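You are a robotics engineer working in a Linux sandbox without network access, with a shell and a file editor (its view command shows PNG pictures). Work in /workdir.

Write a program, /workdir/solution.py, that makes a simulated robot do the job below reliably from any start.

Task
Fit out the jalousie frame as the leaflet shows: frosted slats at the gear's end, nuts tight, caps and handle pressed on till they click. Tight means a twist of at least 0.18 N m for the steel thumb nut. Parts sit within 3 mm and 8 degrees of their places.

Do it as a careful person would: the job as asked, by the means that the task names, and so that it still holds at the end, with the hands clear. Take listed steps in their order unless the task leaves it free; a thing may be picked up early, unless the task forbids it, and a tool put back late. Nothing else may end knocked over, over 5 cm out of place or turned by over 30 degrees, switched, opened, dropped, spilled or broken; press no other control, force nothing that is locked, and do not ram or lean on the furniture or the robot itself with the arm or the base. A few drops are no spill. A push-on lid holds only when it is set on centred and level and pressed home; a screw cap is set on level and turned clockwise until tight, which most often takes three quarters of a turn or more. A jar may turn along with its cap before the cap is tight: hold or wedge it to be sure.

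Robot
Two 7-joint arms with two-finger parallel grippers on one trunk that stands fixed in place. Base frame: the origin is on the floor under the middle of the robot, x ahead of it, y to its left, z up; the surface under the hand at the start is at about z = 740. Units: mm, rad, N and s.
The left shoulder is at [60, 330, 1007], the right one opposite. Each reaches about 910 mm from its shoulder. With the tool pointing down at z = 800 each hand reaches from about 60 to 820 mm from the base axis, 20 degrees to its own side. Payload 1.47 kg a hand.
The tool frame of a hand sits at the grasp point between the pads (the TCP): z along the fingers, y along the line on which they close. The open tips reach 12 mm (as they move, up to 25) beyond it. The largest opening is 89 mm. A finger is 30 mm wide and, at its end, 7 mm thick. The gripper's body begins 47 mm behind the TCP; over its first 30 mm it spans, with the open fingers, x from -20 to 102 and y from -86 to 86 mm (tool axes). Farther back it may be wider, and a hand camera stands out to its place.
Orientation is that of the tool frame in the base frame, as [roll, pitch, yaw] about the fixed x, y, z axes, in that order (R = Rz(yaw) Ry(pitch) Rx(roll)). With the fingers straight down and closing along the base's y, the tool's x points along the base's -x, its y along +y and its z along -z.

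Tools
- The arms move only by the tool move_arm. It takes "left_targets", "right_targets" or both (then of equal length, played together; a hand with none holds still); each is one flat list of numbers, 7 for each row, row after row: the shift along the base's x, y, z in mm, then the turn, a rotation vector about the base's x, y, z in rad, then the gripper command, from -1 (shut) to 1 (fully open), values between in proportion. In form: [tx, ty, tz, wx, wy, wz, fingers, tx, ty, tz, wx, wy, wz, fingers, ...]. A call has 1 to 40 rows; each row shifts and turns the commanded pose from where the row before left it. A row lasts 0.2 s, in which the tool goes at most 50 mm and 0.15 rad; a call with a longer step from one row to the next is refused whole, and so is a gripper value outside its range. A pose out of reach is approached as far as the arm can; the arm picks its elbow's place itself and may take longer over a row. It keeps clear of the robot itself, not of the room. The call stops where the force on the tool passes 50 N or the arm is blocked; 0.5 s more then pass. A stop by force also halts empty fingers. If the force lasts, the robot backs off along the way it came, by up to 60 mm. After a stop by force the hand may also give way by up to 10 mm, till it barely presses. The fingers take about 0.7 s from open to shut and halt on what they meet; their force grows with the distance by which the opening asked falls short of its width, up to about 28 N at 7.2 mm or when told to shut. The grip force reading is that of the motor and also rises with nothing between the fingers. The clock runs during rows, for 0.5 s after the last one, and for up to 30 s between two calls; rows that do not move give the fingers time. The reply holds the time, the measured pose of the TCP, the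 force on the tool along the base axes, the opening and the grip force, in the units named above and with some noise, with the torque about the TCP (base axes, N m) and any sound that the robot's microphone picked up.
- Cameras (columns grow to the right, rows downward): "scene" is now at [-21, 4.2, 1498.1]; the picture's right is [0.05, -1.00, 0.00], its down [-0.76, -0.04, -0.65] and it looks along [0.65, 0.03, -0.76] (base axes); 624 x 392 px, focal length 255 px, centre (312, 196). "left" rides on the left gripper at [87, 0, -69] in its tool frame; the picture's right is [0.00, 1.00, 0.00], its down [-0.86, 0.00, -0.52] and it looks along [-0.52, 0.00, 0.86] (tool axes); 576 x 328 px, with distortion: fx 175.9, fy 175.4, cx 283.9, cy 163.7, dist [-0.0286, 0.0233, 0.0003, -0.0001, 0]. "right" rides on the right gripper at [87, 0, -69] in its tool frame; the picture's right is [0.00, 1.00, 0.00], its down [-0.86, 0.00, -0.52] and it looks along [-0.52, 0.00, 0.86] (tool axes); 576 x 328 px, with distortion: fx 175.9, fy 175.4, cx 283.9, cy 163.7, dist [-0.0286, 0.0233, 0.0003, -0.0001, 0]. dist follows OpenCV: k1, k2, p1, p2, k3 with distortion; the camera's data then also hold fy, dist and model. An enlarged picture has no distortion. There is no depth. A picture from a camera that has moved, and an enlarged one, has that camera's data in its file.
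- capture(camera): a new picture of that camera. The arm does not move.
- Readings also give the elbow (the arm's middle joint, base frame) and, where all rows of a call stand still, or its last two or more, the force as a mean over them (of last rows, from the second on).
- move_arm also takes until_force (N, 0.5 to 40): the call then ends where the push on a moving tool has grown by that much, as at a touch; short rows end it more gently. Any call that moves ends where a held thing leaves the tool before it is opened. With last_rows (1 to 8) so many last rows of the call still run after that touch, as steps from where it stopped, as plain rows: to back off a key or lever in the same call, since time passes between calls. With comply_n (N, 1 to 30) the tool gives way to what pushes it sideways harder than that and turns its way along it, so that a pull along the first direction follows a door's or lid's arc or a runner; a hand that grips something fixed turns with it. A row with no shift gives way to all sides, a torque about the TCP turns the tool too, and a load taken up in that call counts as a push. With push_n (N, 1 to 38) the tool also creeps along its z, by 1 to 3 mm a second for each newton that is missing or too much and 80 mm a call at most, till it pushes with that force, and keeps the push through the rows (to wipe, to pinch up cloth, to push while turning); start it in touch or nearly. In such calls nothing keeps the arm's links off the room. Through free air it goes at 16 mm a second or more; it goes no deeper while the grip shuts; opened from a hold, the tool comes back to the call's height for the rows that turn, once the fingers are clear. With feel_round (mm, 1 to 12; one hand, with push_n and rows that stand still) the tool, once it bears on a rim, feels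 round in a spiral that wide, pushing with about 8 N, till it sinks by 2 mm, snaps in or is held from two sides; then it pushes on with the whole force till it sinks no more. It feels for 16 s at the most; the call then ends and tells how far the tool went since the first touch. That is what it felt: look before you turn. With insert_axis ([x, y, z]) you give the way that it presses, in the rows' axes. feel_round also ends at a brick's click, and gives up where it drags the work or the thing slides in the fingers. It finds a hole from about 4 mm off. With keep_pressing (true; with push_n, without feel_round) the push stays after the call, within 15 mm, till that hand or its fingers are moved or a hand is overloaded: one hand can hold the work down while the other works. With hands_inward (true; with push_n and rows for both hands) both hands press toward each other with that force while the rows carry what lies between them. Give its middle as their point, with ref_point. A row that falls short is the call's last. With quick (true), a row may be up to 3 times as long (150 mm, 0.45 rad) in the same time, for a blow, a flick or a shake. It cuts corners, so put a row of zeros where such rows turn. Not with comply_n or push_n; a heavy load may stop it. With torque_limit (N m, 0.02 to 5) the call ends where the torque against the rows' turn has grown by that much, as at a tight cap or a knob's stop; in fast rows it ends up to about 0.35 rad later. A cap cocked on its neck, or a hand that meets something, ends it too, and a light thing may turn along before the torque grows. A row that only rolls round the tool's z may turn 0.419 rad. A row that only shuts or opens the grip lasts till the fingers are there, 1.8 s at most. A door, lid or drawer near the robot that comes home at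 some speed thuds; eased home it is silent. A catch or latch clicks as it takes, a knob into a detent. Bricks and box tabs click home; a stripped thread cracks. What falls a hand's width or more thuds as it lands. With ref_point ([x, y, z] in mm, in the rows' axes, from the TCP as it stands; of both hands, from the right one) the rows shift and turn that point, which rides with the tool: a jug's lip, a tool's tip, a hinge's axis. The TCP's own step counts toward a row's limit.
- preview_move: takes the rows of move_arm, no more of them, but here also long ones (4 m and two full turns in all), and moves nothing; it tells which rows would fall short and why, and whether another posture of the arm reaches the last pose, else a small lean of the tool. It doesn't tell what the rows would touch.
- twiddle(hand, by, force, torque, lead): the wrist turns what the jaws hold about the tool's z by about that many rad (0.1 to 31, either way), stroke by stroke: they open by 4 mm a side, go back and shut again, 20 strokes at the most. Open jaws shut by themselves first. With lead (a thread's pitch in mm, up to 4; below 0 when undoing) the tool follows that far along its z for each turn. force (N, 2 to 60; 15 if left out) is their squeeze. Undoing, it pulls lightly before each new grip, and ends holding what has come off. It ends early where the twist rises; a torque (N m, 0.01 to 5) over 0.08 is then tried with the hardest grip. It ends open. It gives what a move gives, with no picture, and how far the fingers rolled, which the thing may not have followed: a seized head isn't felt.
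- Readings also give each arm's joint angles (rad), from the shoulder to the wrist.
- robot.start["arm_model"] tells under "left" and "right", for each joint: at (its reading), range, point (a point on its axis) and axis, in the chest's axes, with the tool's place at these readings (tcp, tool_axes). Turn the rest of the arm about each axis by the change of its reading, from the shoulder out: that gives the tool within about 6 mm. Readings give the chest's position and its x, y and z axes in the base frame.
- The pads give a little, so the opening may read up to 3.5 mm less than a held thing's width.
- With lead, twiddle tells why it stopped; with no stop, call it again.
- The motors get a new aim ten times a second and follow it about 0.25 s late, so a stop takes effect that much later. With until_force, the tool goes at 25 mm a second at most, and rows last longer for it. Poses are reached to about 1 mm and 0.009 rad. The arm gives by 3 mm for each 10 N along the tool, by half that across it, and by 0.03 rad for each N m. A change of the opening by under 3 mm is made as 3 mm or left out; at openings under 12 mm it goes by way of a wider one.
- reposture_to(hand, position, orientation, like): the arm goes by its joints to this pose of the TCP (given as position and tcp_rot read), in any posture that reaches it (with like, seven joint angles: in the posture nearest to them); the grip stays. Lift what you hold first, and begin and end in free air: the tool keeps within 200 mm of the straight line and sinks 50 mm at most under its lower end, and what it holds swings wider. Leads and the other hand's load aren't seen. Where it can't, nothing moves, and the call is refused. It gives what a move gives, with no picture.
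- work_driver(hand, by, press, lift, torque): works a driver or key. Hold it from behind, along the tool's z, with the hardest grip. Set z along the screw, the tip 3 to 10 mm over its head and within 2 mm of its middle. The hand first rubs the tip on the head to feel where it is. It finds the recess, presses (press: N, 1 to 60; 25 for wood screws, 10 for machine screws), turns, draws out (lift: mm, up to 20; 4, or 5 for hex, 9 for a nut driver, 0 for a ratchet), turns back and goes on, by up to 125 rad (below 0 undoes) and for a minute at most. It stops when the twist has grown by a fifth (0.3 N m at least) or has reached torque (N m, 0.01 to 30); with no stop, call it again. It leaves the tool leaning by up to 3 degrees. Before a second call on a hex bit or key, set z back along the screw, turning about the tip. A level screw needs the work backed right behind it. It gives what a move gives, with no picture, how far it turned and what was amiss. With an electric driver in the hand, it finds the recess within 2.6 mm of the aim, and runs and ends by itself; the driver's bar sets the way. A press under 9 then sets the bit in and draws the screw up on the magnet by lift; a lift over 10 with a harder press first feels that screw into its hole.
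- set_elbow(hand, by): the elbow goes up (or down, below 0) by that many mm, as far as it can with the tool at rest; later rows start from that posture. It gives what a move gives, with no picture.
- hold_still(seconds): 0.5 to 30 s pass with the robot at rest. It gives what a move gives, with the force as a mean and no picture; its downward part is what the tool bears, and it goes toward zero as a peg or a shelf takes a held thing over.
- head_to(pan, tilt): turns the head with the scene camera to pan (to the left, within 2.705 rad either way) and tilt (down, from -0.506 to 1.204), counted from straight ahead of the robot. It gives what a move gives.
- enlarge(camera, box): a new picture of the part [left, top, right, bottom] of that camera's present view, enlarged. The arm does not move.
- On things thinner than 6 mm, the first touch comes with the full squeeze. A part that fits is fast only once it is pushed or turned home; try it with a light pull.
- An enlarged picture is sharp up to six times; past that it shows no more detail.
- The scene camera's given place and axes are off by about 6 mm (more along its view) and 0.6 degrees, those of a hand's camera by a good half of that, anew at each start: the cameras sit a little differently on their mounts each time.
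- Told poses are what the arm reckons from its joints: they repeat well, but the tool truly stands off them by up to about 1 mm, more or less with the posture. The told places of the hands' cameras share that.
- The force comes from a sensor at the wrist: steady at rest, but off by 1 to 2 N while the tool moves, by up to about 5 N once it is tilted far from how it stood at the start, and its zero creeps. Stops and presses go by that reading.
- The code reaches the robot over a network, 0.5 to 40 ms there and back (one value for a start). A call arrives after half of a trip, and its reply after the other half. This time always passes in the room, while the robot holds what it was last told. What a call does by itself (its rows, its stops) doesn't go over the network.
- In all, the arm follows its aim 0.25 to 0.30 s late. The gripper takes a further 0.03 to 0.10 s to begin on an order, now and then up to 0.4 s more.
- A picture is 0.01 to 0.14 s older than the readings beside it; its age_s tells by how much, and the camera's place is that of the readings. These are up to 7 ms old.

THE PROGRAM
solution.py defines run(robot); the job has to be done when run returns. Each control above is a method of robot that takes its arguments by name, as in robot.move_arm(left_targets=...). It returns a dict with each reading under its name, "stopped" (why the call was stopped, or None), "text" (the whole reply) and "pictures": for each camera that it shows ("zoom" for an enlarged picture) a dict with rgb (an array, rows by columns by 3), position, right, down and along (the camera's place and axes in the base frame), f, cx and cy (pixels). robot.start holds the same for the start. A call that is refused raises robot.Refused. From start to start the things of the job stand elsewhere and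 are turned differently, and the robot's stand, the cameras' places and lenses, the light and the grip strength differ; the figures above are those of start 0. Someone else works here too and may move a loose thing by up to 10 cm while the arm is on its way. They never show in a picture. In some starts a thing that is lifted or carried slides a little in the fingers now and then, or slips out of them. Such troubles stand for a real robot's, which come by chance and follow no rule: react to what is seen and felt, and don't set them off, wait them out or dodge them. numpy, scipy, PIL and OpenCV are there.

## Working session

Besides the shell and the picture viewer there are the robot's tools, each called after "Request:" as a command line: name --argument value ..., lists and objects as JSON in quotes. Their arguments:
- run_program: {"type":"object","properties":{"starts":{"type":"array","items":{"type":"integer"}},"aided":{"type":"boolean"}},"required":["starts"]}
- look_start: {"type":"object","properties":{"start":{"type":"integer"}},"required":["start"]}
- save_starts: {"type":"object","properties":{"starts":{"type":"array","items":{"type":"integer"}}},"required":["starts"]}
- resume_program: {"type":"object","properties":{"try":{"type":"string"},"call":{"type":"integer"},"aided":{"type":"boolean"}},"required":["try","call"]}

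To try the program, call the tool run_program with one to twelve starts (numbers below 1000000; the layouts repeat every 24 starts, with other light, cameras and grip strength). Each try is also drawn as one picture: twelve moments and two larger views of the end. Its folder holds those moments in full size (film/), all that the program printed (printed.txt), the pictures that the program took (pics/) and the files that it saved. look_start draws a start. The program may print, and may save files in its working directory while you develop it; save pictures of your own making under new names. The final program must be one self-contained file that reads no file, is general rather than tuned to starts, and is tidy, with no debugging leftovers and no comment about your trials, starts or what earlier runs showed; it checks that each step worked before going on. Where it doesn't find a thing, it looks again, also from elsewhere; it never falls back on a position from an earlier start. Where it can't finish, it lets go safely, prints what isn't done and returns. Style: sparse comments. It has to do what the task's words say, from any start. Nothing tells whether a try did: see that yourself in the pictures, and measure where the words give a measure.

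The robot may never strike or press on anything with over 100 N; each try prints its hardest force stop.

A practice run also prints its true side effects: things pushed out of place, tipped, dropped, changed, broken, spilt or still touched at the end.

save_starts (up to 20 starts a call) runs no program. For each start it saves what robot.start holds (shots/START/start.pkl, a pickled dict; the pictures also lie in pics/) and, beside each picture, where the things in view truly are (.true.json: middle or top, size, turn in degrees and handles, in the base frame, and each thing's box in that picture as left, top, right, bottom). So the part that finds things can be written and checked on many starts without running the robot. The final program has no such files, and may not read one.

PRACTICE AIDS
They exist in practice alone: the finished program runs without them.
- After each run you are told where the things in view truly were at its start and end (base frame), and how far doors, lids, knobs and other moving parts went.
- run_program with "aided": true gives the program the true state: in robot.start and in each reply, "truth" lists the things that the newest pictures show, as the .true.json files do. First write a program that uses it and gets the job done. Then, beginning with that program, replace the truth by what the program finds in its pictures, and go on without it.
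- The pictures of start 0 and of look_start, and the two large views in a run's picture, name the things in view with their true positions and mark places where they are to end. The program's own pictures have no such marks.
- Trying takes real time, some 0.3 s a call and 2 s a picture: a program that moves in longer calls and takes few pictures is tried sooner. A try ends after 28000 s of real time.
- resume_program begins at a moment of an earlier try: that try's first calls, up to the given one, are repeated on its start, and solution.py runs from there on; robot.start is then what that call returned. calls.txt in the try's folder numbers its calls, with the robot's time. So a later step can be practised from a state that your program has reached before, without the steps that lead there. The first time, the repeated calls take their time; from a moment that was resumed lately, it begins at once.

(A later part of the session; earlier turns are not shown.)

```bash
cd /workdir && cat src/p3_arm.py src/p4_plan.py
```

```text
# Arms

LENS_AT, LENS_ALONG = np.array([87.0, 0, -69]), np.array([-0.516, 0, 0.857])
FULL_REACH = 649.0


class Arm:
    def __init__(self, link, side):
        self.link, self.side, self.sign = link, side, 1 if side == 'left' else -1
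        start = link.robot.start
        model, chest = start['arm_model'][side], pose(start['chest position'], np.array(start['chest axes']).T)
        self.rest, self.limits = np.array(model['at']), np.array(model['range'])
        self.pivots = out_of(chest, np.array(model['point']))
        self.axes = unit(np.array(model['axis']) @ chest[:3, :3].T)
        self.tool = chest @ pose(model['tcp'], Rotation.from_matrix(np.array(model['tool_axes']).T).as_matrix())
        self.shoulder = self.pivots[0]
        picture = start['pictures'][side]
        self.optics = picture['f'], np.array([picture['cx'], picture['cy']]), np.array(picture['rgb'].shape[1::-1])
        self.mount = inverse(self.X) @ pose(picture['position'], np.c_[picture['right'], picture['down'], picture['along']])
        self.lens = np.zeros(6)
        self.aim, self.order = self.X, 1.0
        self.home = pose([300, self.sign * 560, 1080], pointing(self.sign * 0.7))
        self.frame = self.part = self.grasp = self.hold = None

    def read(self, name):
        return np.array(self.link.readings[f'{self.side}_{name}'], float)

    @property
    def X(self):
        return pose(self.read('position'), Rotation.from_euler('xyz', self.read('tcp_rot')).as_matrix())

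    @property
    def width(self):
        return float(self.read('gripper_width'))

    @property
    def joints(self):
        return self.read('joint angles')

    def forward(self, q):
        """The tool's pose and the joints' pivots and axes."""
        R, t, pivots, axes = np.eye(3), np.zeros(3), [], []
        for pivot, axis, change in zip(self.pivots, self.axes, q - self.rest):
            pivots.append(R @ pivot + t)
            axes.append(R @ axis)
            Q = turn(axis * change)
            t, R = t + R @ (pivot - Q @ pivot), R @ Q
        return pose(t, R) @ self.tool, np.array(pivots), np.array(axes)

    def stretch(self, X):
        """The distance from shoulder to wrist that this tool pose needs."""
        w = X[..., :3, 3] - 247 * X[..., :3, 2] - self.shoulder
        along = (w * X[..., :3, 2]).sum(-1)
        return np.hypot(np.sqrt(np.abs((w * w).sum(-1) - along ** 2)) - 76, along)

    def solve(self, X, q=None):
        """Joint angles for a tool pose, elbow up, or None."""
        if self.stretch(X) > FULL_REACH - 1:
            return None
        if q is None:
            w = X[:3, 3] - 247 * X[:3, 2] - self.shoulder
            bend = 2 * np.arccos(max(self.stretch(X), 200) / (FULL_REACH + 10))
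            lift = np.arctan2(norm(w[:2]), w[2]) - bend / 2
            lean = np.arctan2(X[:2, 2] @ unit(w[:2]), -X[2, 2])
            q = np.array([np.arctan2(w[1], w[0]) * np.sign(self.axes[0][2]), lift, 0, bend, 0,
                          np.pi - lift - bend - lean, 0])
            Y, _, axes = self.forward(q)
            x = swing(X[:3, 2], Y[:3, 2]) @ X[:3, 0]
            q[6] = np.arctan2(np.cross(Y[:3, 0], x) @ axes[6], Y[:3, 0] @ x)
        q = np.array(q)
        for _ in range(50):
            Y, pivots, axes = self.forward(q)
            error = np.r_[(X[:3, 3] - Y[:3, 3]) / 300, rotvec(X[:3, :3] @ Y[:3, :3].T)]
            J = np.c_[np.cross(axes, Y[:3, 3] - pivots) / 300, axes].T
            pseudo = J.T @ np.linalg.inv(J @ J.T + 2e-5 * np.eye(6))
            ease = -q * [0, 0, 0.3, 0, 0.1, 0, 0]
            step = pseudo @ error + ease - pseudo @ (J @ ease)
            q += step * min(1, 0.4 / np.abs(step).max())
            if np.abs(error).max() < 3e-4 and np.abs(step).max() < 0.01:
                break
        q[6] = (q[6] + np.pi) % (2 * np.pi) - np.pi
        return q if np.abs(error).max() < 2e-3 and self.slack(q) > 0.03 and q[3] > 0.4 else None

    def slack(self, q):
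        return min((q - self.limits[:, 0]).min(), (self.limits[:, 1] - q).min())

    def rows(self, rows, **options):
        """Plays rows of (shift, turn) and returns why they were stopped, if they were."""
        for first in range(0, len(rows), 40):
            part = rows[first:first + 40]
            flat = [float(x) for row in part for x in (*row, self.order)]
            stopped = self.link.call('move_arm', **{self.side + '_targets': flat}, **options)['stopped']
            for row in part:
                self.aim = pose(self.aim[:3, 3] + row[:3], turn(row[3:]) @ self.aim[:3, :3])
            miss = self.X[:3, 3] - self.aim[:3, 3]
            if stopped or set(options) - {'until_force'} or norm(miss) > 8:
                self.aim = self.X
            elif norm(miss) < 1.5:
                self.aim = moved(self.aim, 0.25 * miss)
            if stopped:
                return stopped

    def line(self, X, step=30.0, wait=0, **options):
        shift, twist = X[:3, 3] - self.aim[:3, 3], rotvec(X[:3, :3] @ self.aim[:3, :3].T)
        count = int(max(norm(shift) / step, norm(twist) / 0.12)) + 1
        return self.rows([np.r_[shift, twist] / count] * count + [np.zeros(6)] * wait, **options)

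    def shift(self, by, step=30.0, **options):
        return self.line(moved(self.aim, by), step, **options)

    def open_to(self, width):
        self.order = float(np.clip(width / 44.5 - 1, -1, 1))
        self.rows([np.zeros(6)] * 3)

    def jump(self, X, q, halvings=2):
        """Goes to X by the joints, in shorter legs if the whole way is refused."""
        angles = Rotation.from_matrix(X[:3, :3]).as_euler('xyz')
        try:
            reply = self.link.call('reposture_to', hand=self.side, position=X[:3, 3].tolist(),
                                   orientation=angles.tolist(), like=q.tolist())
        except Trouble:
            if not halvings:
                raise
            half = (self.joints + q) / 2
            return self.jump(self.forward(half)[0], half, halvings - 1) or self.jump(X, q, halvings - 1)
        self.aim = self.X if reply['stopped'] else X
        return reply['stopped']

    def photo(self, target, span):
        """An enlarged picture of a point, about span mm wide."""
        self.link.settle()
        f, centre, size = self.optics
        q = into(self.X @ self.mount, target)
        half = size / np.clip(size[0] * q[2] / f / span, 1, 6) / 2
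        middle = np.clip(centre + f * q[:2] / max(q[2], 1), half, size - half)
        picture = self.link.enlarge(self.side, np.r_[middle - half, middle + half])
        return Photo(picture, self.lens, [(hand_outline(round(self.width)), self.X)])


def hand_outline(width):
    """The part of the hand that its own camera sees."""
    s = Shape(10)
    s.boxes = hand_shape(width).boxes[:9]
    return s


class Link:
    """The robot, its newest readings and what it has heard."""

    def __init__(self, robot):
        self.robot, self.readings, self.clicks, self.still = robot, dict(robot.start), 0, False

    def call(self, name, **arguments):
        try:
            reply = getattr(self.robot, name)(**arguments)
        except self.robot.Refused as refusal:
            raise Trouble(f'{name} was refused: {refusal}')
        self.readings.update(reply)
        heard = ' '.join(line for line in reply['text'].splitlines() if line.startswith('heard'))
        self.clicks += heard.count('snap') + heard.count('click')
        self.still = name == 'hold_still'
        return reply

    def settle(self):
        if not self.still:
            self.call('hold_still', seconds=0.5)

    def enlarge(self, camera, box):
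        return self.robot.enlarge(camera=camera, box=[int(round(x)) for x in box])['pictures']['zoom']


# Planning

class Part:
    def __init__(self, kind, X, frosted=False):
        self.kind, self.shape, self.X, self.frosted = kind, FINE[kind], X, frosted
        self.fitted, self.seen_by = False, None

    @property
    def place(self):
        return self.X[:3, 3]

    @property
    def top(self):
        return out_of(self.X, self.shape.cloud())[:, 2].max()

    @property
    def tilt(self):
        return angle(self.X[:3, 2], EZ)


def gap(shape, X, points, limit=40.0):
    """The least distance from a shape to the points, up to a limit."""
    lo, hi = shape.bounds()
    P = into(X, points)
    P = P[((P > lo - limit) & (P < hi + limit)).all(1)]
    return min(limit, shape.distance(P).min()) if len(P) else limit


@functools.lru_cache(None)
def hand_corners(width):
    return np.array([c for box in hand_shape(width).boxes for c in itertools.product(*zip(*box))])


def headroom(T, width):
    return (T[..., 2, :3] @ hand_corners(width).T).min(-1) + T[..., 2, 3] - TABLE


def arm_gap(arm, q, points):
    """The least distance from wrist and forearm to the points and the table."""
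    T, pivots, _ = arm.forward(q)
    balls = np.vstack([np.linspace(pivots[3], pivots[5], 6), T[:3, 3] - np.outer([205, 255], T[:3, 2])])
    points = points[points[:, 2] > balls[:, 2].min() - 110]
    return min([balls[:, 2].min() - TABLE] + [norm(points - ball).min() for ball in balls if len(points)]) - 62


# Where the pads hold a part: middle, closing axis, width, depths behind the tips, cost.
GRIPS = {
    'slat': [((0, y, 26), EX, 5, (14,), abs(y) / 60) for y in range(-90, 91, 30)],
    'bar': [((x, 0, 1), EY, 18, (4,), abs(x) / 40) for x in (0, -60, 60)],
    'cap': [((0, 0, 1), EX, 15, (6, 4), 0), ((0, 0, 4), EX, 15, (4,), 0.8), ((0, 0, 0), EZ, 18, (4,), 3)],
    'spindle': [((0, 0, -2), EX, 18, (6, 4), 0), ((0, 0, 16), EX, 8, (7, 4), 1.5), ((0, 0, 0), EZ, 56, (3,), 4)],
    'housing': [((0, 0, 6), turn(yaw * DEG * EZ)[0], 34, (8, 5), 0) for yaw in range(0, 180, 15)],
    'nut': [((0, 0, 11), EX, 25, (4, 7), 0), ((0, 0, -6), EX, 15, (5,), 2), ((0, 0, 0), EZ, 32, (5,), 3)],
    'handle': [((0, 0, -2), EY, 16, (5,), 0), ((0, 0, 8.5), EX, 48, (4, 2.5), 0.3), ((0, 0, -9), EX, 16, (4,), 2),
               ((0, 0, 0), EZ, 32, (4,), 3)],
}
STEEPEST = {'slat': 55, 'bar': 30, 'cap': 75, 'spindle': 75, 'housing': 35, 'nut': 1, 'handle': 75}
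USABLE_REACH = 641.0


class Grasp:
    """A way to hold a kind of part: tool is the tool's pose in the part's frame."""

    def __init__(self, tool, middle, width, cost):
        self.tool, self.middle, self.width, self.cost = tool, middle, width, cost
        self.lean = angle(tool[:3, 2], -EZ)


class Move:
    """The tool at T with joint angles q, the fingers opening by slack."""

    def __init__(self, cost, T, q, slack):
        self.cost, self.T, self.q, self.slack = cost, T, q, slack


@functools.lru_cache(None)
def grasps(kind):
    found = []
    for middle, axis, width, depths, cost in GRIPS[kind]:
        middle, by_ends = np.array(middle, float), axis[2] > 0
        spots = [(side, depth, 0.3 * rank + (side / 10) ** 2) for rank, depth in enumerate(depths)
                 for side in (0, -7, 7)] + [(side, depths[-1], 2.5) for side in (-11, 11)]
        leans = range(-60, 61, 5) if kind in ('slat', 'bar', 'housing') else range(-175, 181, 5)
        for c, lean in itertools.product((axis, -axis)[:1 + by_ends], (0,) if by_ends and kind in ROUND else leans):
            z = turn(c * lean * DEG) @ (EY if by_ends else -EZ)
            R = np.c_[np.cross(c, z), c, z]
            for side, depth, price in spots:
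                tool = pose(middle - R @ [side, 0, tip_reach(width) - depth], R)
                if gap(hand_shape(width + 6), tool, FINE[kind].cloud(), 3) > 1.5:
                    found.append(Grasp(tool, middle, width, cost + price))
    return found


def spun(X, kind):
    """The poses in which a part looks the same as at X."""
    if kind in ROUND and abs(X[2, 2]) < 0.99:
        X = X @ pose(R=turn(np.arctan2(-X[2, 0], X[2, 1]) * EZ))
    return [X @ pose(R=turn(yaw * DEG * EZ)) for yaw in range(0, 360, 15 if kind in ROUND else 180)]


def strain(arm, T, width):
    """What reach and tilt cost for a stack of tool poses."""
    stretch = arm.stretch(T)
    cost = (np.maximum(stretch - 610, 0) / 25) ** 2 + (np.arccos(np.clip(-T[:, 2, 2], -1, 1)) / 0.9) ** 2
    possible = (stretch < USABLE_REACH) & (headroom(T, width) > 1) & (np.abs(T[:, 2, 1]) < 0.45)
    return np.where(possible, cost + 6 * np.abs(T[:, 2, 1]), np.inf)


def posture(arm, T, points):
    """Joint angles that hold the tool at T clear of everything, or None."""
    q = arm.solve(T)
    if q is not None and arm.slack(q) > 0.12 and q[3] < 2.9 and abs(q[2]) < 0.9 and arm_gap(arm, q, points) > 8:
        return q


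class Planner:
    """Chooses grasps among the given obstacle points."""

    def __init__(self, points):
        self.points, self.rated = points, {}

    def rate(self, arm, T, width, slacks, own):
        key = (arm.side, width, slacks, *np.round(T[:3].ravel() * 50))
        if key not in self.rated:
            near = self.points[norm(self.points - T[:3, 3]) < 230]
            room = lambda w: min(gap(hand_shape(w), T, near, 8), 2.5 * headroom(T, w))
            cramped = lambda room: np.inf if room < 1 else (8 - room) ** 2 / 20
            shut = room(width)
            costs = [(cramped(min(shut, room(width + s))) + 6 / s + s / 60, s) for s in slacks
                     if shut > 1 and (own is None or gap(hand_shape(width + s), T, own, 3) > 1.5)]
            cost, slack = min(costs + [(np.inf, 0)])
            q = posture(arm, T, self.points) if cost < np.inf else None
            cost += np.inf if q is None else (q[6] / 3) ** 2 + (max(q[3] - 2.6, 0) / 0.3) ** 2 + q[2] ** 2
            self.rated[key] = cost, q, slack
        return self.rated[key]

    def cheapest(self, arm, costs, T, width, slacks, budget=60.0, own=None):
        """The best Move to one of the tool poses T, or None."""
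        best = None
        for i in np.argsort(costs):
            if costs[i] + 0.9 >= budget:
                break
            more, q, slack = self.rate(arm, T[i], width, slacks, own)
            if costs[i] + more < budget:
                budget = costs[i] + more
                best = Move(budget, T[i], q, slack)
        return best

    def plan(self, arm, part, goals, steepest=180, rough=False):
        """The best (cost, grasp, pick, place) that takes the part to one of the goals (cost, pose), or None.

        A rough plan counts on the closing pads turning the part into line.
        """
        kind, own = part.kind, out_of(part.X, part.shape.cloud())
        skews = [(0, np.eye(3))]
        if kind == 'slat':
            skews += [(abs(a) / 2, turn(part.X[:3, 1] * a * DEG)) for a in (-6, -3, 3, 6)]
        elif rough:
            skews += [(abs(a) / 4, turn(a * DEG * EZ)) for a in (-24, -12, 12, 24)]
        extras, starts = map(np.array, zip(*[(c, X) for c, _ in skews for X in spun(part.X, kind)]))
        twists = np.repeat([pose(R=Q) for _, Q in skews], len(starts) // len(skews), 0)
        prices, ends = map(np.array, zip(*[(c, X) for c, G in goals for X in spun(G, kind)]))
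        options = []
        for g in (g for g in grasps(kind) if g.lean < steepest * DEG + 1e-3):
            middles = starts[:, :3, :3] @ g.middle + starts[:, :3, 3]
            A = twists @ starts @ g.tool
            A[:, :3, 3] += middles - np.einsum('nij,nj->ni', twists[:, :3, :3], middles)
            a = extras + strain(arm, A, g.width)
            if a.min() < np.inf:
                b = prices + strain(arm, ends @ g.tool, g.width)
                options.append((g.cost + a.min() + b.min(), g, a, A, b))
        best, bound, patience = None, 60.0, 60
        for floor, g, a, A, b in sorted(options, key=lambda o: o[0]):
            patience -= best is not None
            if floor + 2 > bound or not patience:
                break
            pick = self.cheapest(arm, a, A, g.width, (26, 18, 12, 7), bound - g.cost - b.min() - 0.7, own)
            place = pick and self.cheapest(arm, b, ends @ g.tool, g.width, (11, 6), bound - g.cost - pick.cost)
            if place:
                bound = g.cost + pick.cost + place.cost
                best = bound, g, pick, place
        return best


def raised(arm, T, z):
    """T lifted to height z at least, and drawn in as far as the reach asks."""
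    limit = max(arm.stretch(T), 625)
    U = moved(T, max(z - T[2, 3], 0) * EZ)
    while arm.stretch(U) > limit + 0.01:
        U = moved(U, 3 * unit((arm.shoulder - U[:3, 3] + 247 * U[:3, 2]) * [1, 1, 0]))
    return U


def free_room(arm, q, points):
    """The least distance from the arm and its load to anything."""
    T, width = arm.forward(q)[0], round(arm.width)
    room = min(gap(hand_shape(width), T, points), headroom(T, width), arm_gap(arm, q, points))
    if arm.part:
        X = T @ arm.hold
        room = min(room, gap(arm.part.shape, X, points), lowest(arm.part.kind, X) - TABLE)
    return room


def passable(arm, q0, q1, points):
    count = int(np.abs(q1 - q0).max() / 0.07) + 3
    return all(free_room(arm, q, points) > 22 for q in np.linspace(q0, q1, count))
```

```bash
cd /workdir && cat src/p5_job.py
```

```text
# The job

# Heights over the table: of a part's middle when it is home, and of the top of what takes it.
SEATS = {'slat': 51.3, 'bar': 44.5, 'cap': 58, 'spindle': 36, 'housing': 33.5, 'nut': 41.3, 'handle': 65}
MOUTHS = {'slat': 72, 'bar': 62, 'cap': 62, 'spindle': 20, 'housing': 64, 'nut': 40, 'handle': 64}
SPANS = {'slat': 430, 'bar': 380, 'housing': 190, 'cap': 140, 'spindle': 150, 'nut': 140, 'handle': 150}
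THREAD, TIGHT = 6.0, 0.3
SURE = 0.42
LYING = {'cap': 90, 'nut': 77, 'spindle': 90, 'handle': 92}


class Job:
    def __init__(self, robot):
        self.link = Link(robot)
        self.left, self.right = Arm(self.link, 'left'), Arm(self.link, 'right')
        picture = robot.start['pictures']['scene']
        self.head = pose(picture['position'], np.c_[picture['right'], picture['down'], picture['along']])
        self.optics = picture['f'], np.array([picture['cx'], picture['cy']]), np.array(picture['rgb'].shape[1::-1])
        self.lens = np.zeros(6)
        self.fixtures, self.parts = {}, []

    def other(self, arm):
        return self.right if arm is self.left else self.left

    def solids(self, without=None):
        return list(self.fixtures.values()) + [(part.shape, part.X) for part in self.parts if part is not without]

    def obstacles(self, without=None):
        return np.vstack([out_of(X, shape.cloud()) for shape, X in self.solids(without)] + [np.zeros(3)])

    # Moving

    def travel(self, arm, T, q):
        """Takes the tool to T, over whatever stands in between."""
        points = self.obstacles(arm.part)
        home = arm.solve(arm.home)
        for z, by_home in ((0, False), (870, False), (910, False), (960, False), (1030, False), (1030, True)):
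            A, B = raised(arm, arm.aim, z), raised(arm, T, z)
            qa, qb = arm.solve(A, arm.joints) if z else arm.joints, arm.solve(B, q)
            if qa is None or qb is None:
                continue
            stops = [qa, home, qb] if by_home else [qa, qb]
            if all(passable(arm, a, b, points) for a, b in zip(stops, stops[1:])):
                break
        else:
            raise Trouble('there is no free way')
        stopped = (z > arm.aim[2, 3] and arm.line(A) or by_home and arm.jump(arm.home, home)
                   or arm.jump(B, qb) or z > T[2, 3] and arm.line(T))
        if stopped:
            raise Trouble(stopped)

    def park(self, arm):
        if norm(arm.X[:3, 3] - arm.home[:3, 3]) > 20:
            self.travel(arm, arm.home, arm.solve(arm.home))

    # Looking

    def overview(self, target, span):
        """A scene picture about span mm wide."""
        f, centre, size = self.optics
        q = into(self.head, np.array(target, float))
        half = size / np.clip(size[0] * q[2] / f / span, 1, 6) / 2
        middle = np.clip(centre + f * q[:2] / q[2], half, size - half)
        self.link.settle()
        hands = [(hand_shape(round(arm.width)), arm.X) for arm in (self.left, self.right)]
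        return Photo(self.link.enlarge('scene', np.r_[middle - half, middle + half]), self.lens, hands)

    def look(self, arm, target, offset, span, yaws=(0, -40, 40, -90, 90, -140, 140)):
        """A hand picture about span mm wide, from about offset (outward, leftward, up) of the target."""
        self.park(self.other(arm))
        if arm.width < 80:
            arm.open_to(89)
        out = unit((target - arm.shoulder) * [1, 1, 0])
        points, options = self.obstacles(), []
        for back, up, yaw, lean in itertools.product(range(0, 201, 40), (0, 40, 90), yaws, (31, 15, 0, 45, -15)):
            eye = target + (offset[0] - back) * out + offset[1] * np.cross(EZ, out) + (offset[2] + up) * EZ
            R = pointing(np.arctan2(out[1], out[0]) + yaw * DEG, lean * DEG)
            T, ray = pose(eye - R @ LENS_AT, R), unit(target - eye) @ R
            if arm.stretch(T) < 630 and abs(ray[1]) < 0.6 and -0.62 < ray[0] < 0.1:
                options.append((back / 40 + up / 40 + abs(yaw - yaws[0]) / 60 + 2 * angle(ray, LENS_ALONG), T))
        for _, T in sorted(options, key=lambda o: o[0])[:60]:
            q = posture(arm, T, points)
            if q is not None and free_room(arm, q, points) > 28:
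                self.travel(arm, T, q)
                return arm.photo(target, span)
        raise Trouble('there is no place to look from')

    def find_frame(self):
        for span in (1050, 1500):
            photo = self.overview([700, 50, 800], span)
            turns = [(turn(yaw * DEG * EZ), TABLE) for yaw in np.arange(-12, 13, 1.5)]
            F = Sheet([photo], [670, 40, 775], span / 5, 3, 300).search([(BARE_FRAME, np.eye(4))], turns)[0][1]
            F = refine(BARE_FRAME, F, [photo], [8, 8, 0.1], [0.01, 0.01, 0.05], (9, 6, 4, 3))
            if agreement(BARE_FRAME, F, [photo]) > 0.25:
                F = pose(F[:3, 3], turn(rotvec(F[:3, :3]) * EZ))
                self.fixtures['frame'] = FRAME, F
                self.find_leaflet(photo, F)
                return photo
        raise Trouble('the frame is not to be seen')

    def find_leaflet(self, photo, F):
        leans = [(F[:3, :3] @ turn(yaw * DEG * EZ) @ turn(0.5 * EY), TABLE) for yaw in range(-20, 21, 2)]
        sheet = Sheet([photo], out_of(F, np.array([210, 0, 0])), [60, 120], 3, 620)
        X = sheet.search([(LEAFLET, np.eye(4))], leans)[0][1]
        self.fixtures['leaflet'] = LEAFLET, refine(LEAFLET, X, [photo], [8, 8, 0.5], 0.03, (9, 6, 4, 3))

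    def calibrate(self, arm):
        """Finds the frame as this arm reckons it, and how its camera sits."""
        F = self.fixtures['frame'][1]
        middle, photos = out_of(F, np.array([0, 15.0 * arm.sign, 35])), []
        for offset, yaws in (((0, 0, 290), (0,)), ((-110, 0, 260), (140, 110, 90)), ((-110, 0, 260), (-140, -110, -90)),
                             ((-60, 120, 250), (60, 30)), ((-60, -120, 250), (-60, -30))):
            try:
                photos.append(self.look(arm, middle, offset, 620, yaws))
            except Trouble:
                continue
        if len(photos) > 2:
            turns = [(turn(yaw * DEG * EZ) @ F[:3, :3], TABLE) for yaw in range(-3, 4)]
            F = Sheet(photos[:1], F[:3, 3] + 35 * EZ, 30, 2, 300).search([(BARE_FRAME, np.eye(4))], turns)[0][1]
            for shape, reaches in ((BARE_FRAME, (14, 12, 9, 7, 5, 4)), (FRAME, (3, 3, 2, 2, 2, 2))):
                F = refine(shape, F, photos, [10, 10, 0.3], [1e-4, 1e-4, 0.03], reaches, lens=arm.lens)
        if len(photos) < 3 or agreement(FRAME, F, photos) < 0.5:
            raise Trouble(f'the {arm.side} camera does not make out the frame')
        arm.frame = F

    def get_bearings(self):
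        for arm in (self.left, self.right):
            self.park(arm)
        photo = self.find_frame()
        seen = self.fixtures['frame'][1]
        for arm in (self.left, self.right):
            self.calibrate(arm)
        F = self.right.frame
        self.fixtures['frame'] = FRAME, F
        self.lens[3:] = rotvec(swing(into(photo.told, seen[:3, 3]), into(photo.told, F[:3, 3])))
        refine(BARE_FRAME, F, [photo], 0.1, 1e-4, (12, 9, 7, 5, 4, 3, 3), lens=self.lens)
        self.find_leaflet(photo, F)

    def examine(self, arm, part):
        """Two close pictures of a part. Tells whether it is there."""
        side = 110 if part.place[1] < arm.shoulder[1] else -110
        photos = [self.look(arm, part.place, offset, SPANS[part.kind]) for offset in ((-10, 0, 230), (-50, side, 220))]
        if part.kind == 'slat':
            others = self.solids(part)
            X = refine(part.shape, part.X, photos, [4, 4, 0.5], [0.02, 0.02, 0.05], (5, 4, 3, 2, 1.5, 1.5), others)
            score = agreement(part.shape, X, photos, others)
        else:
            score, X = pinpoint(part.kind, photos, part.place, (TABLE, TABLE + (16 if part.kind == 'bar' else 9)))
        self.note('examine', part.kind, round(score, 2), X[:3, 3], angle(X[:3, 2], EZ) / DEG)
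        if score > SURE:
            part.X = squared(part.kind, X)
        return score > SURE

    # Handling

    def take(self, arm, part, grasp, pick):
        """Grips a part, after a last look from just above, and lifts it."""
        height = part.top + 30 - TABLE - headroom(pick.T, grasp.width)
        hover = raised(arm, pick.T, pick.T[2, 3] + height)
        self.travel(arm, hover, pick.q)
        photo, others = arm.photo(part.place, 0.85 * SPANS[part.kind]), self.solids(part)
        X = refine(part.shape, part.X, [photo], [2, 2, 0.2], [0.005, 0.005, 0.03], (3, 2, 1.5, 1, 1), others)
        score = merit(part.kind, X, [photo], others)
        self.note('hover', round(score, 2), X[:3, 3] - part.place, rotvec(X[:3, :3] @ part.X[:3, :3].T) / DEG)
        if score < 0.3:
            raise Trouble(f'the {part.kind} is no longer there')
        T, part.X = X @ inverse(part.X) @ pick.T, X
        arm.open_to(grasp.width + pick.slack)
        stopped = arm.line(moved(T, (height - 24) * EZ), 12) or arm.line(T, 3, until_force=4)
        if stopped and norm(arm.X[:3, 3] - T[:3, 3]) > 2.5:
            arm.line(hover)
            raise Trouble(f'the fingers met something beside the {part.kind}')
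        arm.open_to(0)
        self.note('grip', arm.width, grasp.width, arm.X[:3, 3] - T[:3, 3], arm.read('ft_force'))
        if not -5 < arm.width - grasp.width < 2.5:
            arm.open_to(grasp.width + pick.slack)
            arm.line(hover)
            raise Trouble(f'the {part.kind} was missed')
        arm.part, arm.grasp = part, grasp
        arm.hold = moved(inverse(grasp.tool), (T[:3, 3] - arm.X[:3, 3]) @ T[:3, :3] * [1, 0, 1])
        arm.shift(15 * EZ, 5)
        arm.line(raised(arm, arm.aim, T[2, 3] + (100 if part.kind == 'slat' else 50)), 12)

    def release(self, arm, slack):
        arm.part.X, arm.part.seen_by, arm.part = arm.X @ arm.hold, None, None
        arm.open_to(arm.grasp.width + slack)
        arm.shift(24 * EZ, 8)
        arm.line(raised(arm, arm.aim, arm.aim[2, 3] + 35), 20)

    def check_hold(self, arm):
        """Sees how the part really lies in the fingers. Returns the picture."""
        part = arm.part
        photo = arm.photo((arm.X @ arm.hold)[:3, 3] - 15 * EZ, SPANS[part.kind])
        T = arm.X
        X = T @ arm.hold
        pads = out_of(X, arm.grasp.middle)
        level = np.c_[np.cross(T[:3, 1], EZ), T[:3, 1], EZ]
        tried = []
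        for sag, twist in itertools.product((0, 4, 9, 15), (0, -0.15, 0.15)):
            Q = turn(T[:3, 1] * twist)
            Y = pose(pads + Q @ (X[:3, 3] - pads) - sag * EZ, Q @ X[:3, :3])
            Y = refine(part.shape, Y, [photo], [1, 0.7, 2], [0.015, 0.06, 0.015], (4, 3, 2, 1.5, 1, 1), axes=level)
            tried.append((merit(part.kind, Y, [photo]) - 0.04 * bool(sag or twist), Y))
        score, Y = best_first(tried)[0]
        twist = rotvec(Y[:3, :3] @ X[:3, :3].T) @ T[:3, 1]
        self.note('held', round(score, 2), Y[:3, 3] - X[:3, 3], round(twist / DEG, 1), arm.width)
        if score < 0.3:
            raise Trouble(f'the {part.kind} is not seen in the fingers')
        if abs(twist) < (1.5 if part.kind == 'slat' else 3) * DEG:
            twist = 0
        arm.hold = inverse(T) @ pose(Y[:3, 3], turn(T[:3, 1] * twist) @ X[:3, :3])
        return photo

    def frame_error(self, arm, photo):
        """How far the frame lies from where this arm reckons it, in this posture."""
        others = [(part.shape, arm.X @ arm.hold if part is arm.part else part.X) for part in self.parts]
        F = refine(FRAME, arm.frame, [photo], [0.7, 0.7, 0.1], [1e-4, 1e-4, 0.001], (2.5, 2, 1.5, 1, 1), others)
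        return (F[:3, 3] - arm.frame[:3, 3]) * [1, 1, 0]

    def insert(self, arm, place):
        """Lowers the held part into its seat by feel."""
        kind, goal = arm.part.kind, place.T @ inverse(arm.grasp.tool)
        up, entry = goal[:3, 2], TABLE + MOUTHS[kind] - lowest(kind, goal)
        T = goal @ inverse(arm.hold)
        hover = raised(arm, T, T[2, 3] + entry + 12)
        self.travel(arm, hover, place.q)
        for _ in range(3):
            error = self.frame_error(arm, self.check_hold(arm))
            G = moved(goal, error)
            T = G @ inverse(arm.hold)
            left = lambda: ((arm.X @ arm.hold)[:3, 3] - G[:3, 3]) @ up
            enough = {'cap': entry - 5, 'handle': entry - 5, 'nut': THREAD + 2.5}.get(kind, 3)
            arm.line(moved(T, (entry + 3) * up), 5, wait=1)
            for stage in range(5):
                if stage in (2, 4):
                    arm.rows([np.zeros(6)] * 2, push_n=8, feel_round=3, insert_axis=(-up).tolist())
                else:
                    arm.shift(-(left() + 4) * up, 2 if left() > 20 else 1.2, until_force=4 if stage == 0 else 8)
                self.note('down', stage, error, (arm.X @ arm.hold)[:3, 3] - G[:3, 3], arm.read('ft_force'), arm.width)
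                if left() < enough:
                    return
            arm.shift((entry + 4 - left()) * up, 4)
            arm.line(hover, 6)
        raise Trouble(f'the {kind} does not go in')

    def press(self, arm, part, forces):
        """Presses on a part's top with shut fingertips. Tells whether it clicked."""
        top, clicks = np.r_[part.place[:2], part.top], self.link.clicks
        leans = [(pointing(yaw * DEG, lean * DEG), min(lean * 1.3, 13))
                 for yaw in range(0, 360, 15) for lean in range(0, 56, 5)]
        T = np.array([pose(top - R @ [-side, 0, tip_reach(0)], R) for R, side in leans])
        push = Planner(self.obstacles(part)).cheapest(arm, 3 * strain(arm, T, 0), T, 0, (2,))
        if not push:
            raise Trouble(f'there is no way to press the {part.kind}')
        arm.open_to(0)
        self.travel(arm, raised(arm, push.T, push.T[2, 3] + 32), push.q)
        arm.line(moved(push.T, 8 * EZ), 12, wait=1)
        arm.shift(-16 * EZ, 1.5, until_force=3)
        self.note('touch', arm.X[:3, 3] - push.T[:3, 3], arm.read('ft_force'), push.T[:3, 2])
        for force in forces:
            if self.link.clicks == clicks:
                arm.rows([np.zeros(6)] * 8, push_n=force, insert_axis=[0, 0, -1])
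                self.note('press', force, arm.X[:3, 3] - push.T[:3, 3], arm.read('ft_force'), self.link.clicks - clicks)
        arm.line(moved(push.T, 12 * EZ), 5)
        arm.line(raised(arm, arm.aim, arm.aim[2, 3] + 40), 20)
        return self.link.clicks > clicks

    def tighten(self, arm):
        turned = 0.0
        for _ in range(6):
            reply = self.link.call('twiddle', hand=arm.side, by=15, force=15, torque=TIGHT, lead=1.0)
            arm.aim, turned = arm.X, turned + reply['fingers rolled']
            self.note('twiddle', turned, arm.X[:3, 3], reply['stopped'])
            if reply['stopped']:
                return 'torque' in reply['stopped']
        return False

    def height_off(self, arm, part, G):
        """How far a part stands above its goal, or None if it is not seen there."""
        photo, others = arm.photo(G[:3, 3], SPANS[part.kind]), self.solids(part)
        G, tried = moved(G, self.frame_error(arm, photo)), []
        for rise in (0, 3, 6, 10):
            X = refine(part.shape, moved(G, rise * EZ), [photo], [0.15, 0.15 + (part.kind == 'slat'), 2],
                       [0.01, 0.01, 0.03], (2, 1.5, 1, 1), others)
            tried.append((merit(part.kind, X, [photo], others), X))
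        score, X = best_first(tried)[0]
        self.note('check', round(score, 2), X[:3, 3] - G[:3, 3], rotvec(X[:3, :3] @ G[:3, :3].T) / DEG)
        return X[2, 3] - G[2, 3] if score > 0.3 else None

    def set_down(self, arm, place):
        goal = place.T @ inverse(arm.grasp.tool)
        self.travel(arm, raised(arm, place.T, place.T[2, 3] + 40), place.q)
        self.check_hold(arm)
        T = goal @ inverse(arm.hold)
        arm.line(moved(T, 6 * EZ), 10, wait=1)
        arm.line(moved(T, -5 * EZ), 1, until_force=2.5)
        self.note('set down', arm.X[:3, 3] - T[:3, 3])
        self.release(arm, place.slack)

    def patch(self, part, arms):
        """A free spot on the table within easy reach of the arms."""
        points = self.obstacles(part)[:, :2]
        F, room = self.fixtures['frame'][1], 150 if part.kind == 'bar' else 100
        spots = [out_of(F, np.array([x, y, 0]))[:2] for x in range(-300, 0, 20) for y in range(-560, 200, 20)]
        effort = lambda p: max(abs(norm(p - arm.shoulder[:2]) - 520) + abs(p[1] - arm.shoulder[1]) / 4 for arm in arms)
        return max(spots, key=lambda p: min(norm(points - p).min(), room) - effort(p) / 5)

    def rests(self, planner, part, mover, fitter, goals):
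        """Lists of goals (cost, pose) on the table from which the fitter can go on."""
        kind, patch = part.kind, self.patch(part, (mover, fitter))
        laid = lambda R: pose(np.r_[patch, TABLE - lowest(kind, pose(R=R))], R)
        around = lambda tilt, span: [laid(turn(a * DEG * EZ) @ turn(tilt * DEG * EX)) for a in range(0, span, 30)]

        def onward(poses, goals, steepest):
            plans = [(planner.plan(fitter, Part(kind, X), goals, steepest), X) for X in poses]
            return [(found[0], X) for found, X in plans if found]

        standing = [(0, laid(np.eye(3)))]
        if kind in ('cap', 'nut') or kind == 'spindle' and part.tilt < 0.3:
            yield standing
        elif kind in ('bar', 'housing', 'handle'):
            yield onward(around(0, 180), goals, STEEPEST[kind])
        if kind == 'nut':
            yield onward(around(LYING[kind], 360), standing, 180)
        elif kind in LYING:
            yield onward(around(LYING[kind], 360), goals, STEEPEST[kind])

    def choose(self, part, fitter, mover, G):
        """A plan that takes the part to G, or else nearer to that, and whether it does the first."""
        planner, goals = Planner(self.obstacles(part)), self.goals(part.kind, G)
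        found = mover is fitter and planner.plan(fitter, part, goals, STEEPEST[part.kind])
        if found:
            return found, True
        for rests in filter(None, self.rests(planner, part, mover, fitter, goals)):
            found = planner.plan(mover, part, rests) or planner.plan(mover, part, rests, rough=True)
            if found:
                return found, False
        raise Trouble(f'there is no way to grip the {part.kind}')

    def seat(self, arm, kind, x, y):
        return arm.frame @ pose([x, y, SEATS[kind]], turn((kind == 'handle') * np.pi / 2 * EZ))

    def goals(self, kind, G):
        goals = [(0, G)]
        if kind == 'slat':
            mouth = moved(G, (TABLE + MOUTHS[kind] - 6 - G[2, 3]) * EZ)
            goals += [(3 + a, mouth @ pose(R=turn(-a * DEG * EY)) @ pose([0, 0, 37.5 - 10])) for a in (2, 4, 6, 8)]
        return goals

    def advance(self, arm, part, G):
        """Fits a part, or else lays it ready for that. Tells whether it is fitted."""
        kind = part.kind
        near = norm((part.place - arm.shoulder)[:2]) < 740 or part.place[1] * arm.sign > 0
        mover = arm if near else self.other(arm)
        if not self.examine(mover, part):
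            raise Trouble(f'the {kind} is not where it was')
        (cost, grasp, pick, place), final = self.choose(part, arm, mover, G)
        self.note('plan', kind, mover.side, 'final' if final else 'stage', 'cost %.1f leans %.0f/%.0f w %d slack %d/%d' % (
            cost, angle(pick.T[:3, 2], -EZ) / DEG, angle(place.T[:3, 2], -EZ) / DEG, grasp.width, pick.slack, place.slack),
            into(grasp.tool, grasp.middle), grasp.middle, place.T[:3, 3], place.T[:3, 2])
        self.take(mover, part, grasp, pick)
        if not final:
            self.set_down(mover, place)
            return False
        self.insert(arm, place)
        if kind == 'nut':
            self.tighten(arm)
        self.release(arm, place.slack)
        part.X = G
        if kind in ('cap', 'handle'):
            self.height_off(arm, part, G)
            self.press(arm, part, (15, 22, 30, 38))
        self.height_off(arm, part, G)
        part.fitted = True
        return True


def squared(kind, X):
    """X set upright if it nearly is."""
    if kind == 'bar' and X[2, 2] < 0:
        X = X @ pose(R=turn(np.pi * EX))
    if angle(X[:3, 2], EZ) < 4 * DEG:
        X = pose(X[:3, 3], swing(X[:3, 2], EZ) @ X[:3, :3])
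    return X
```

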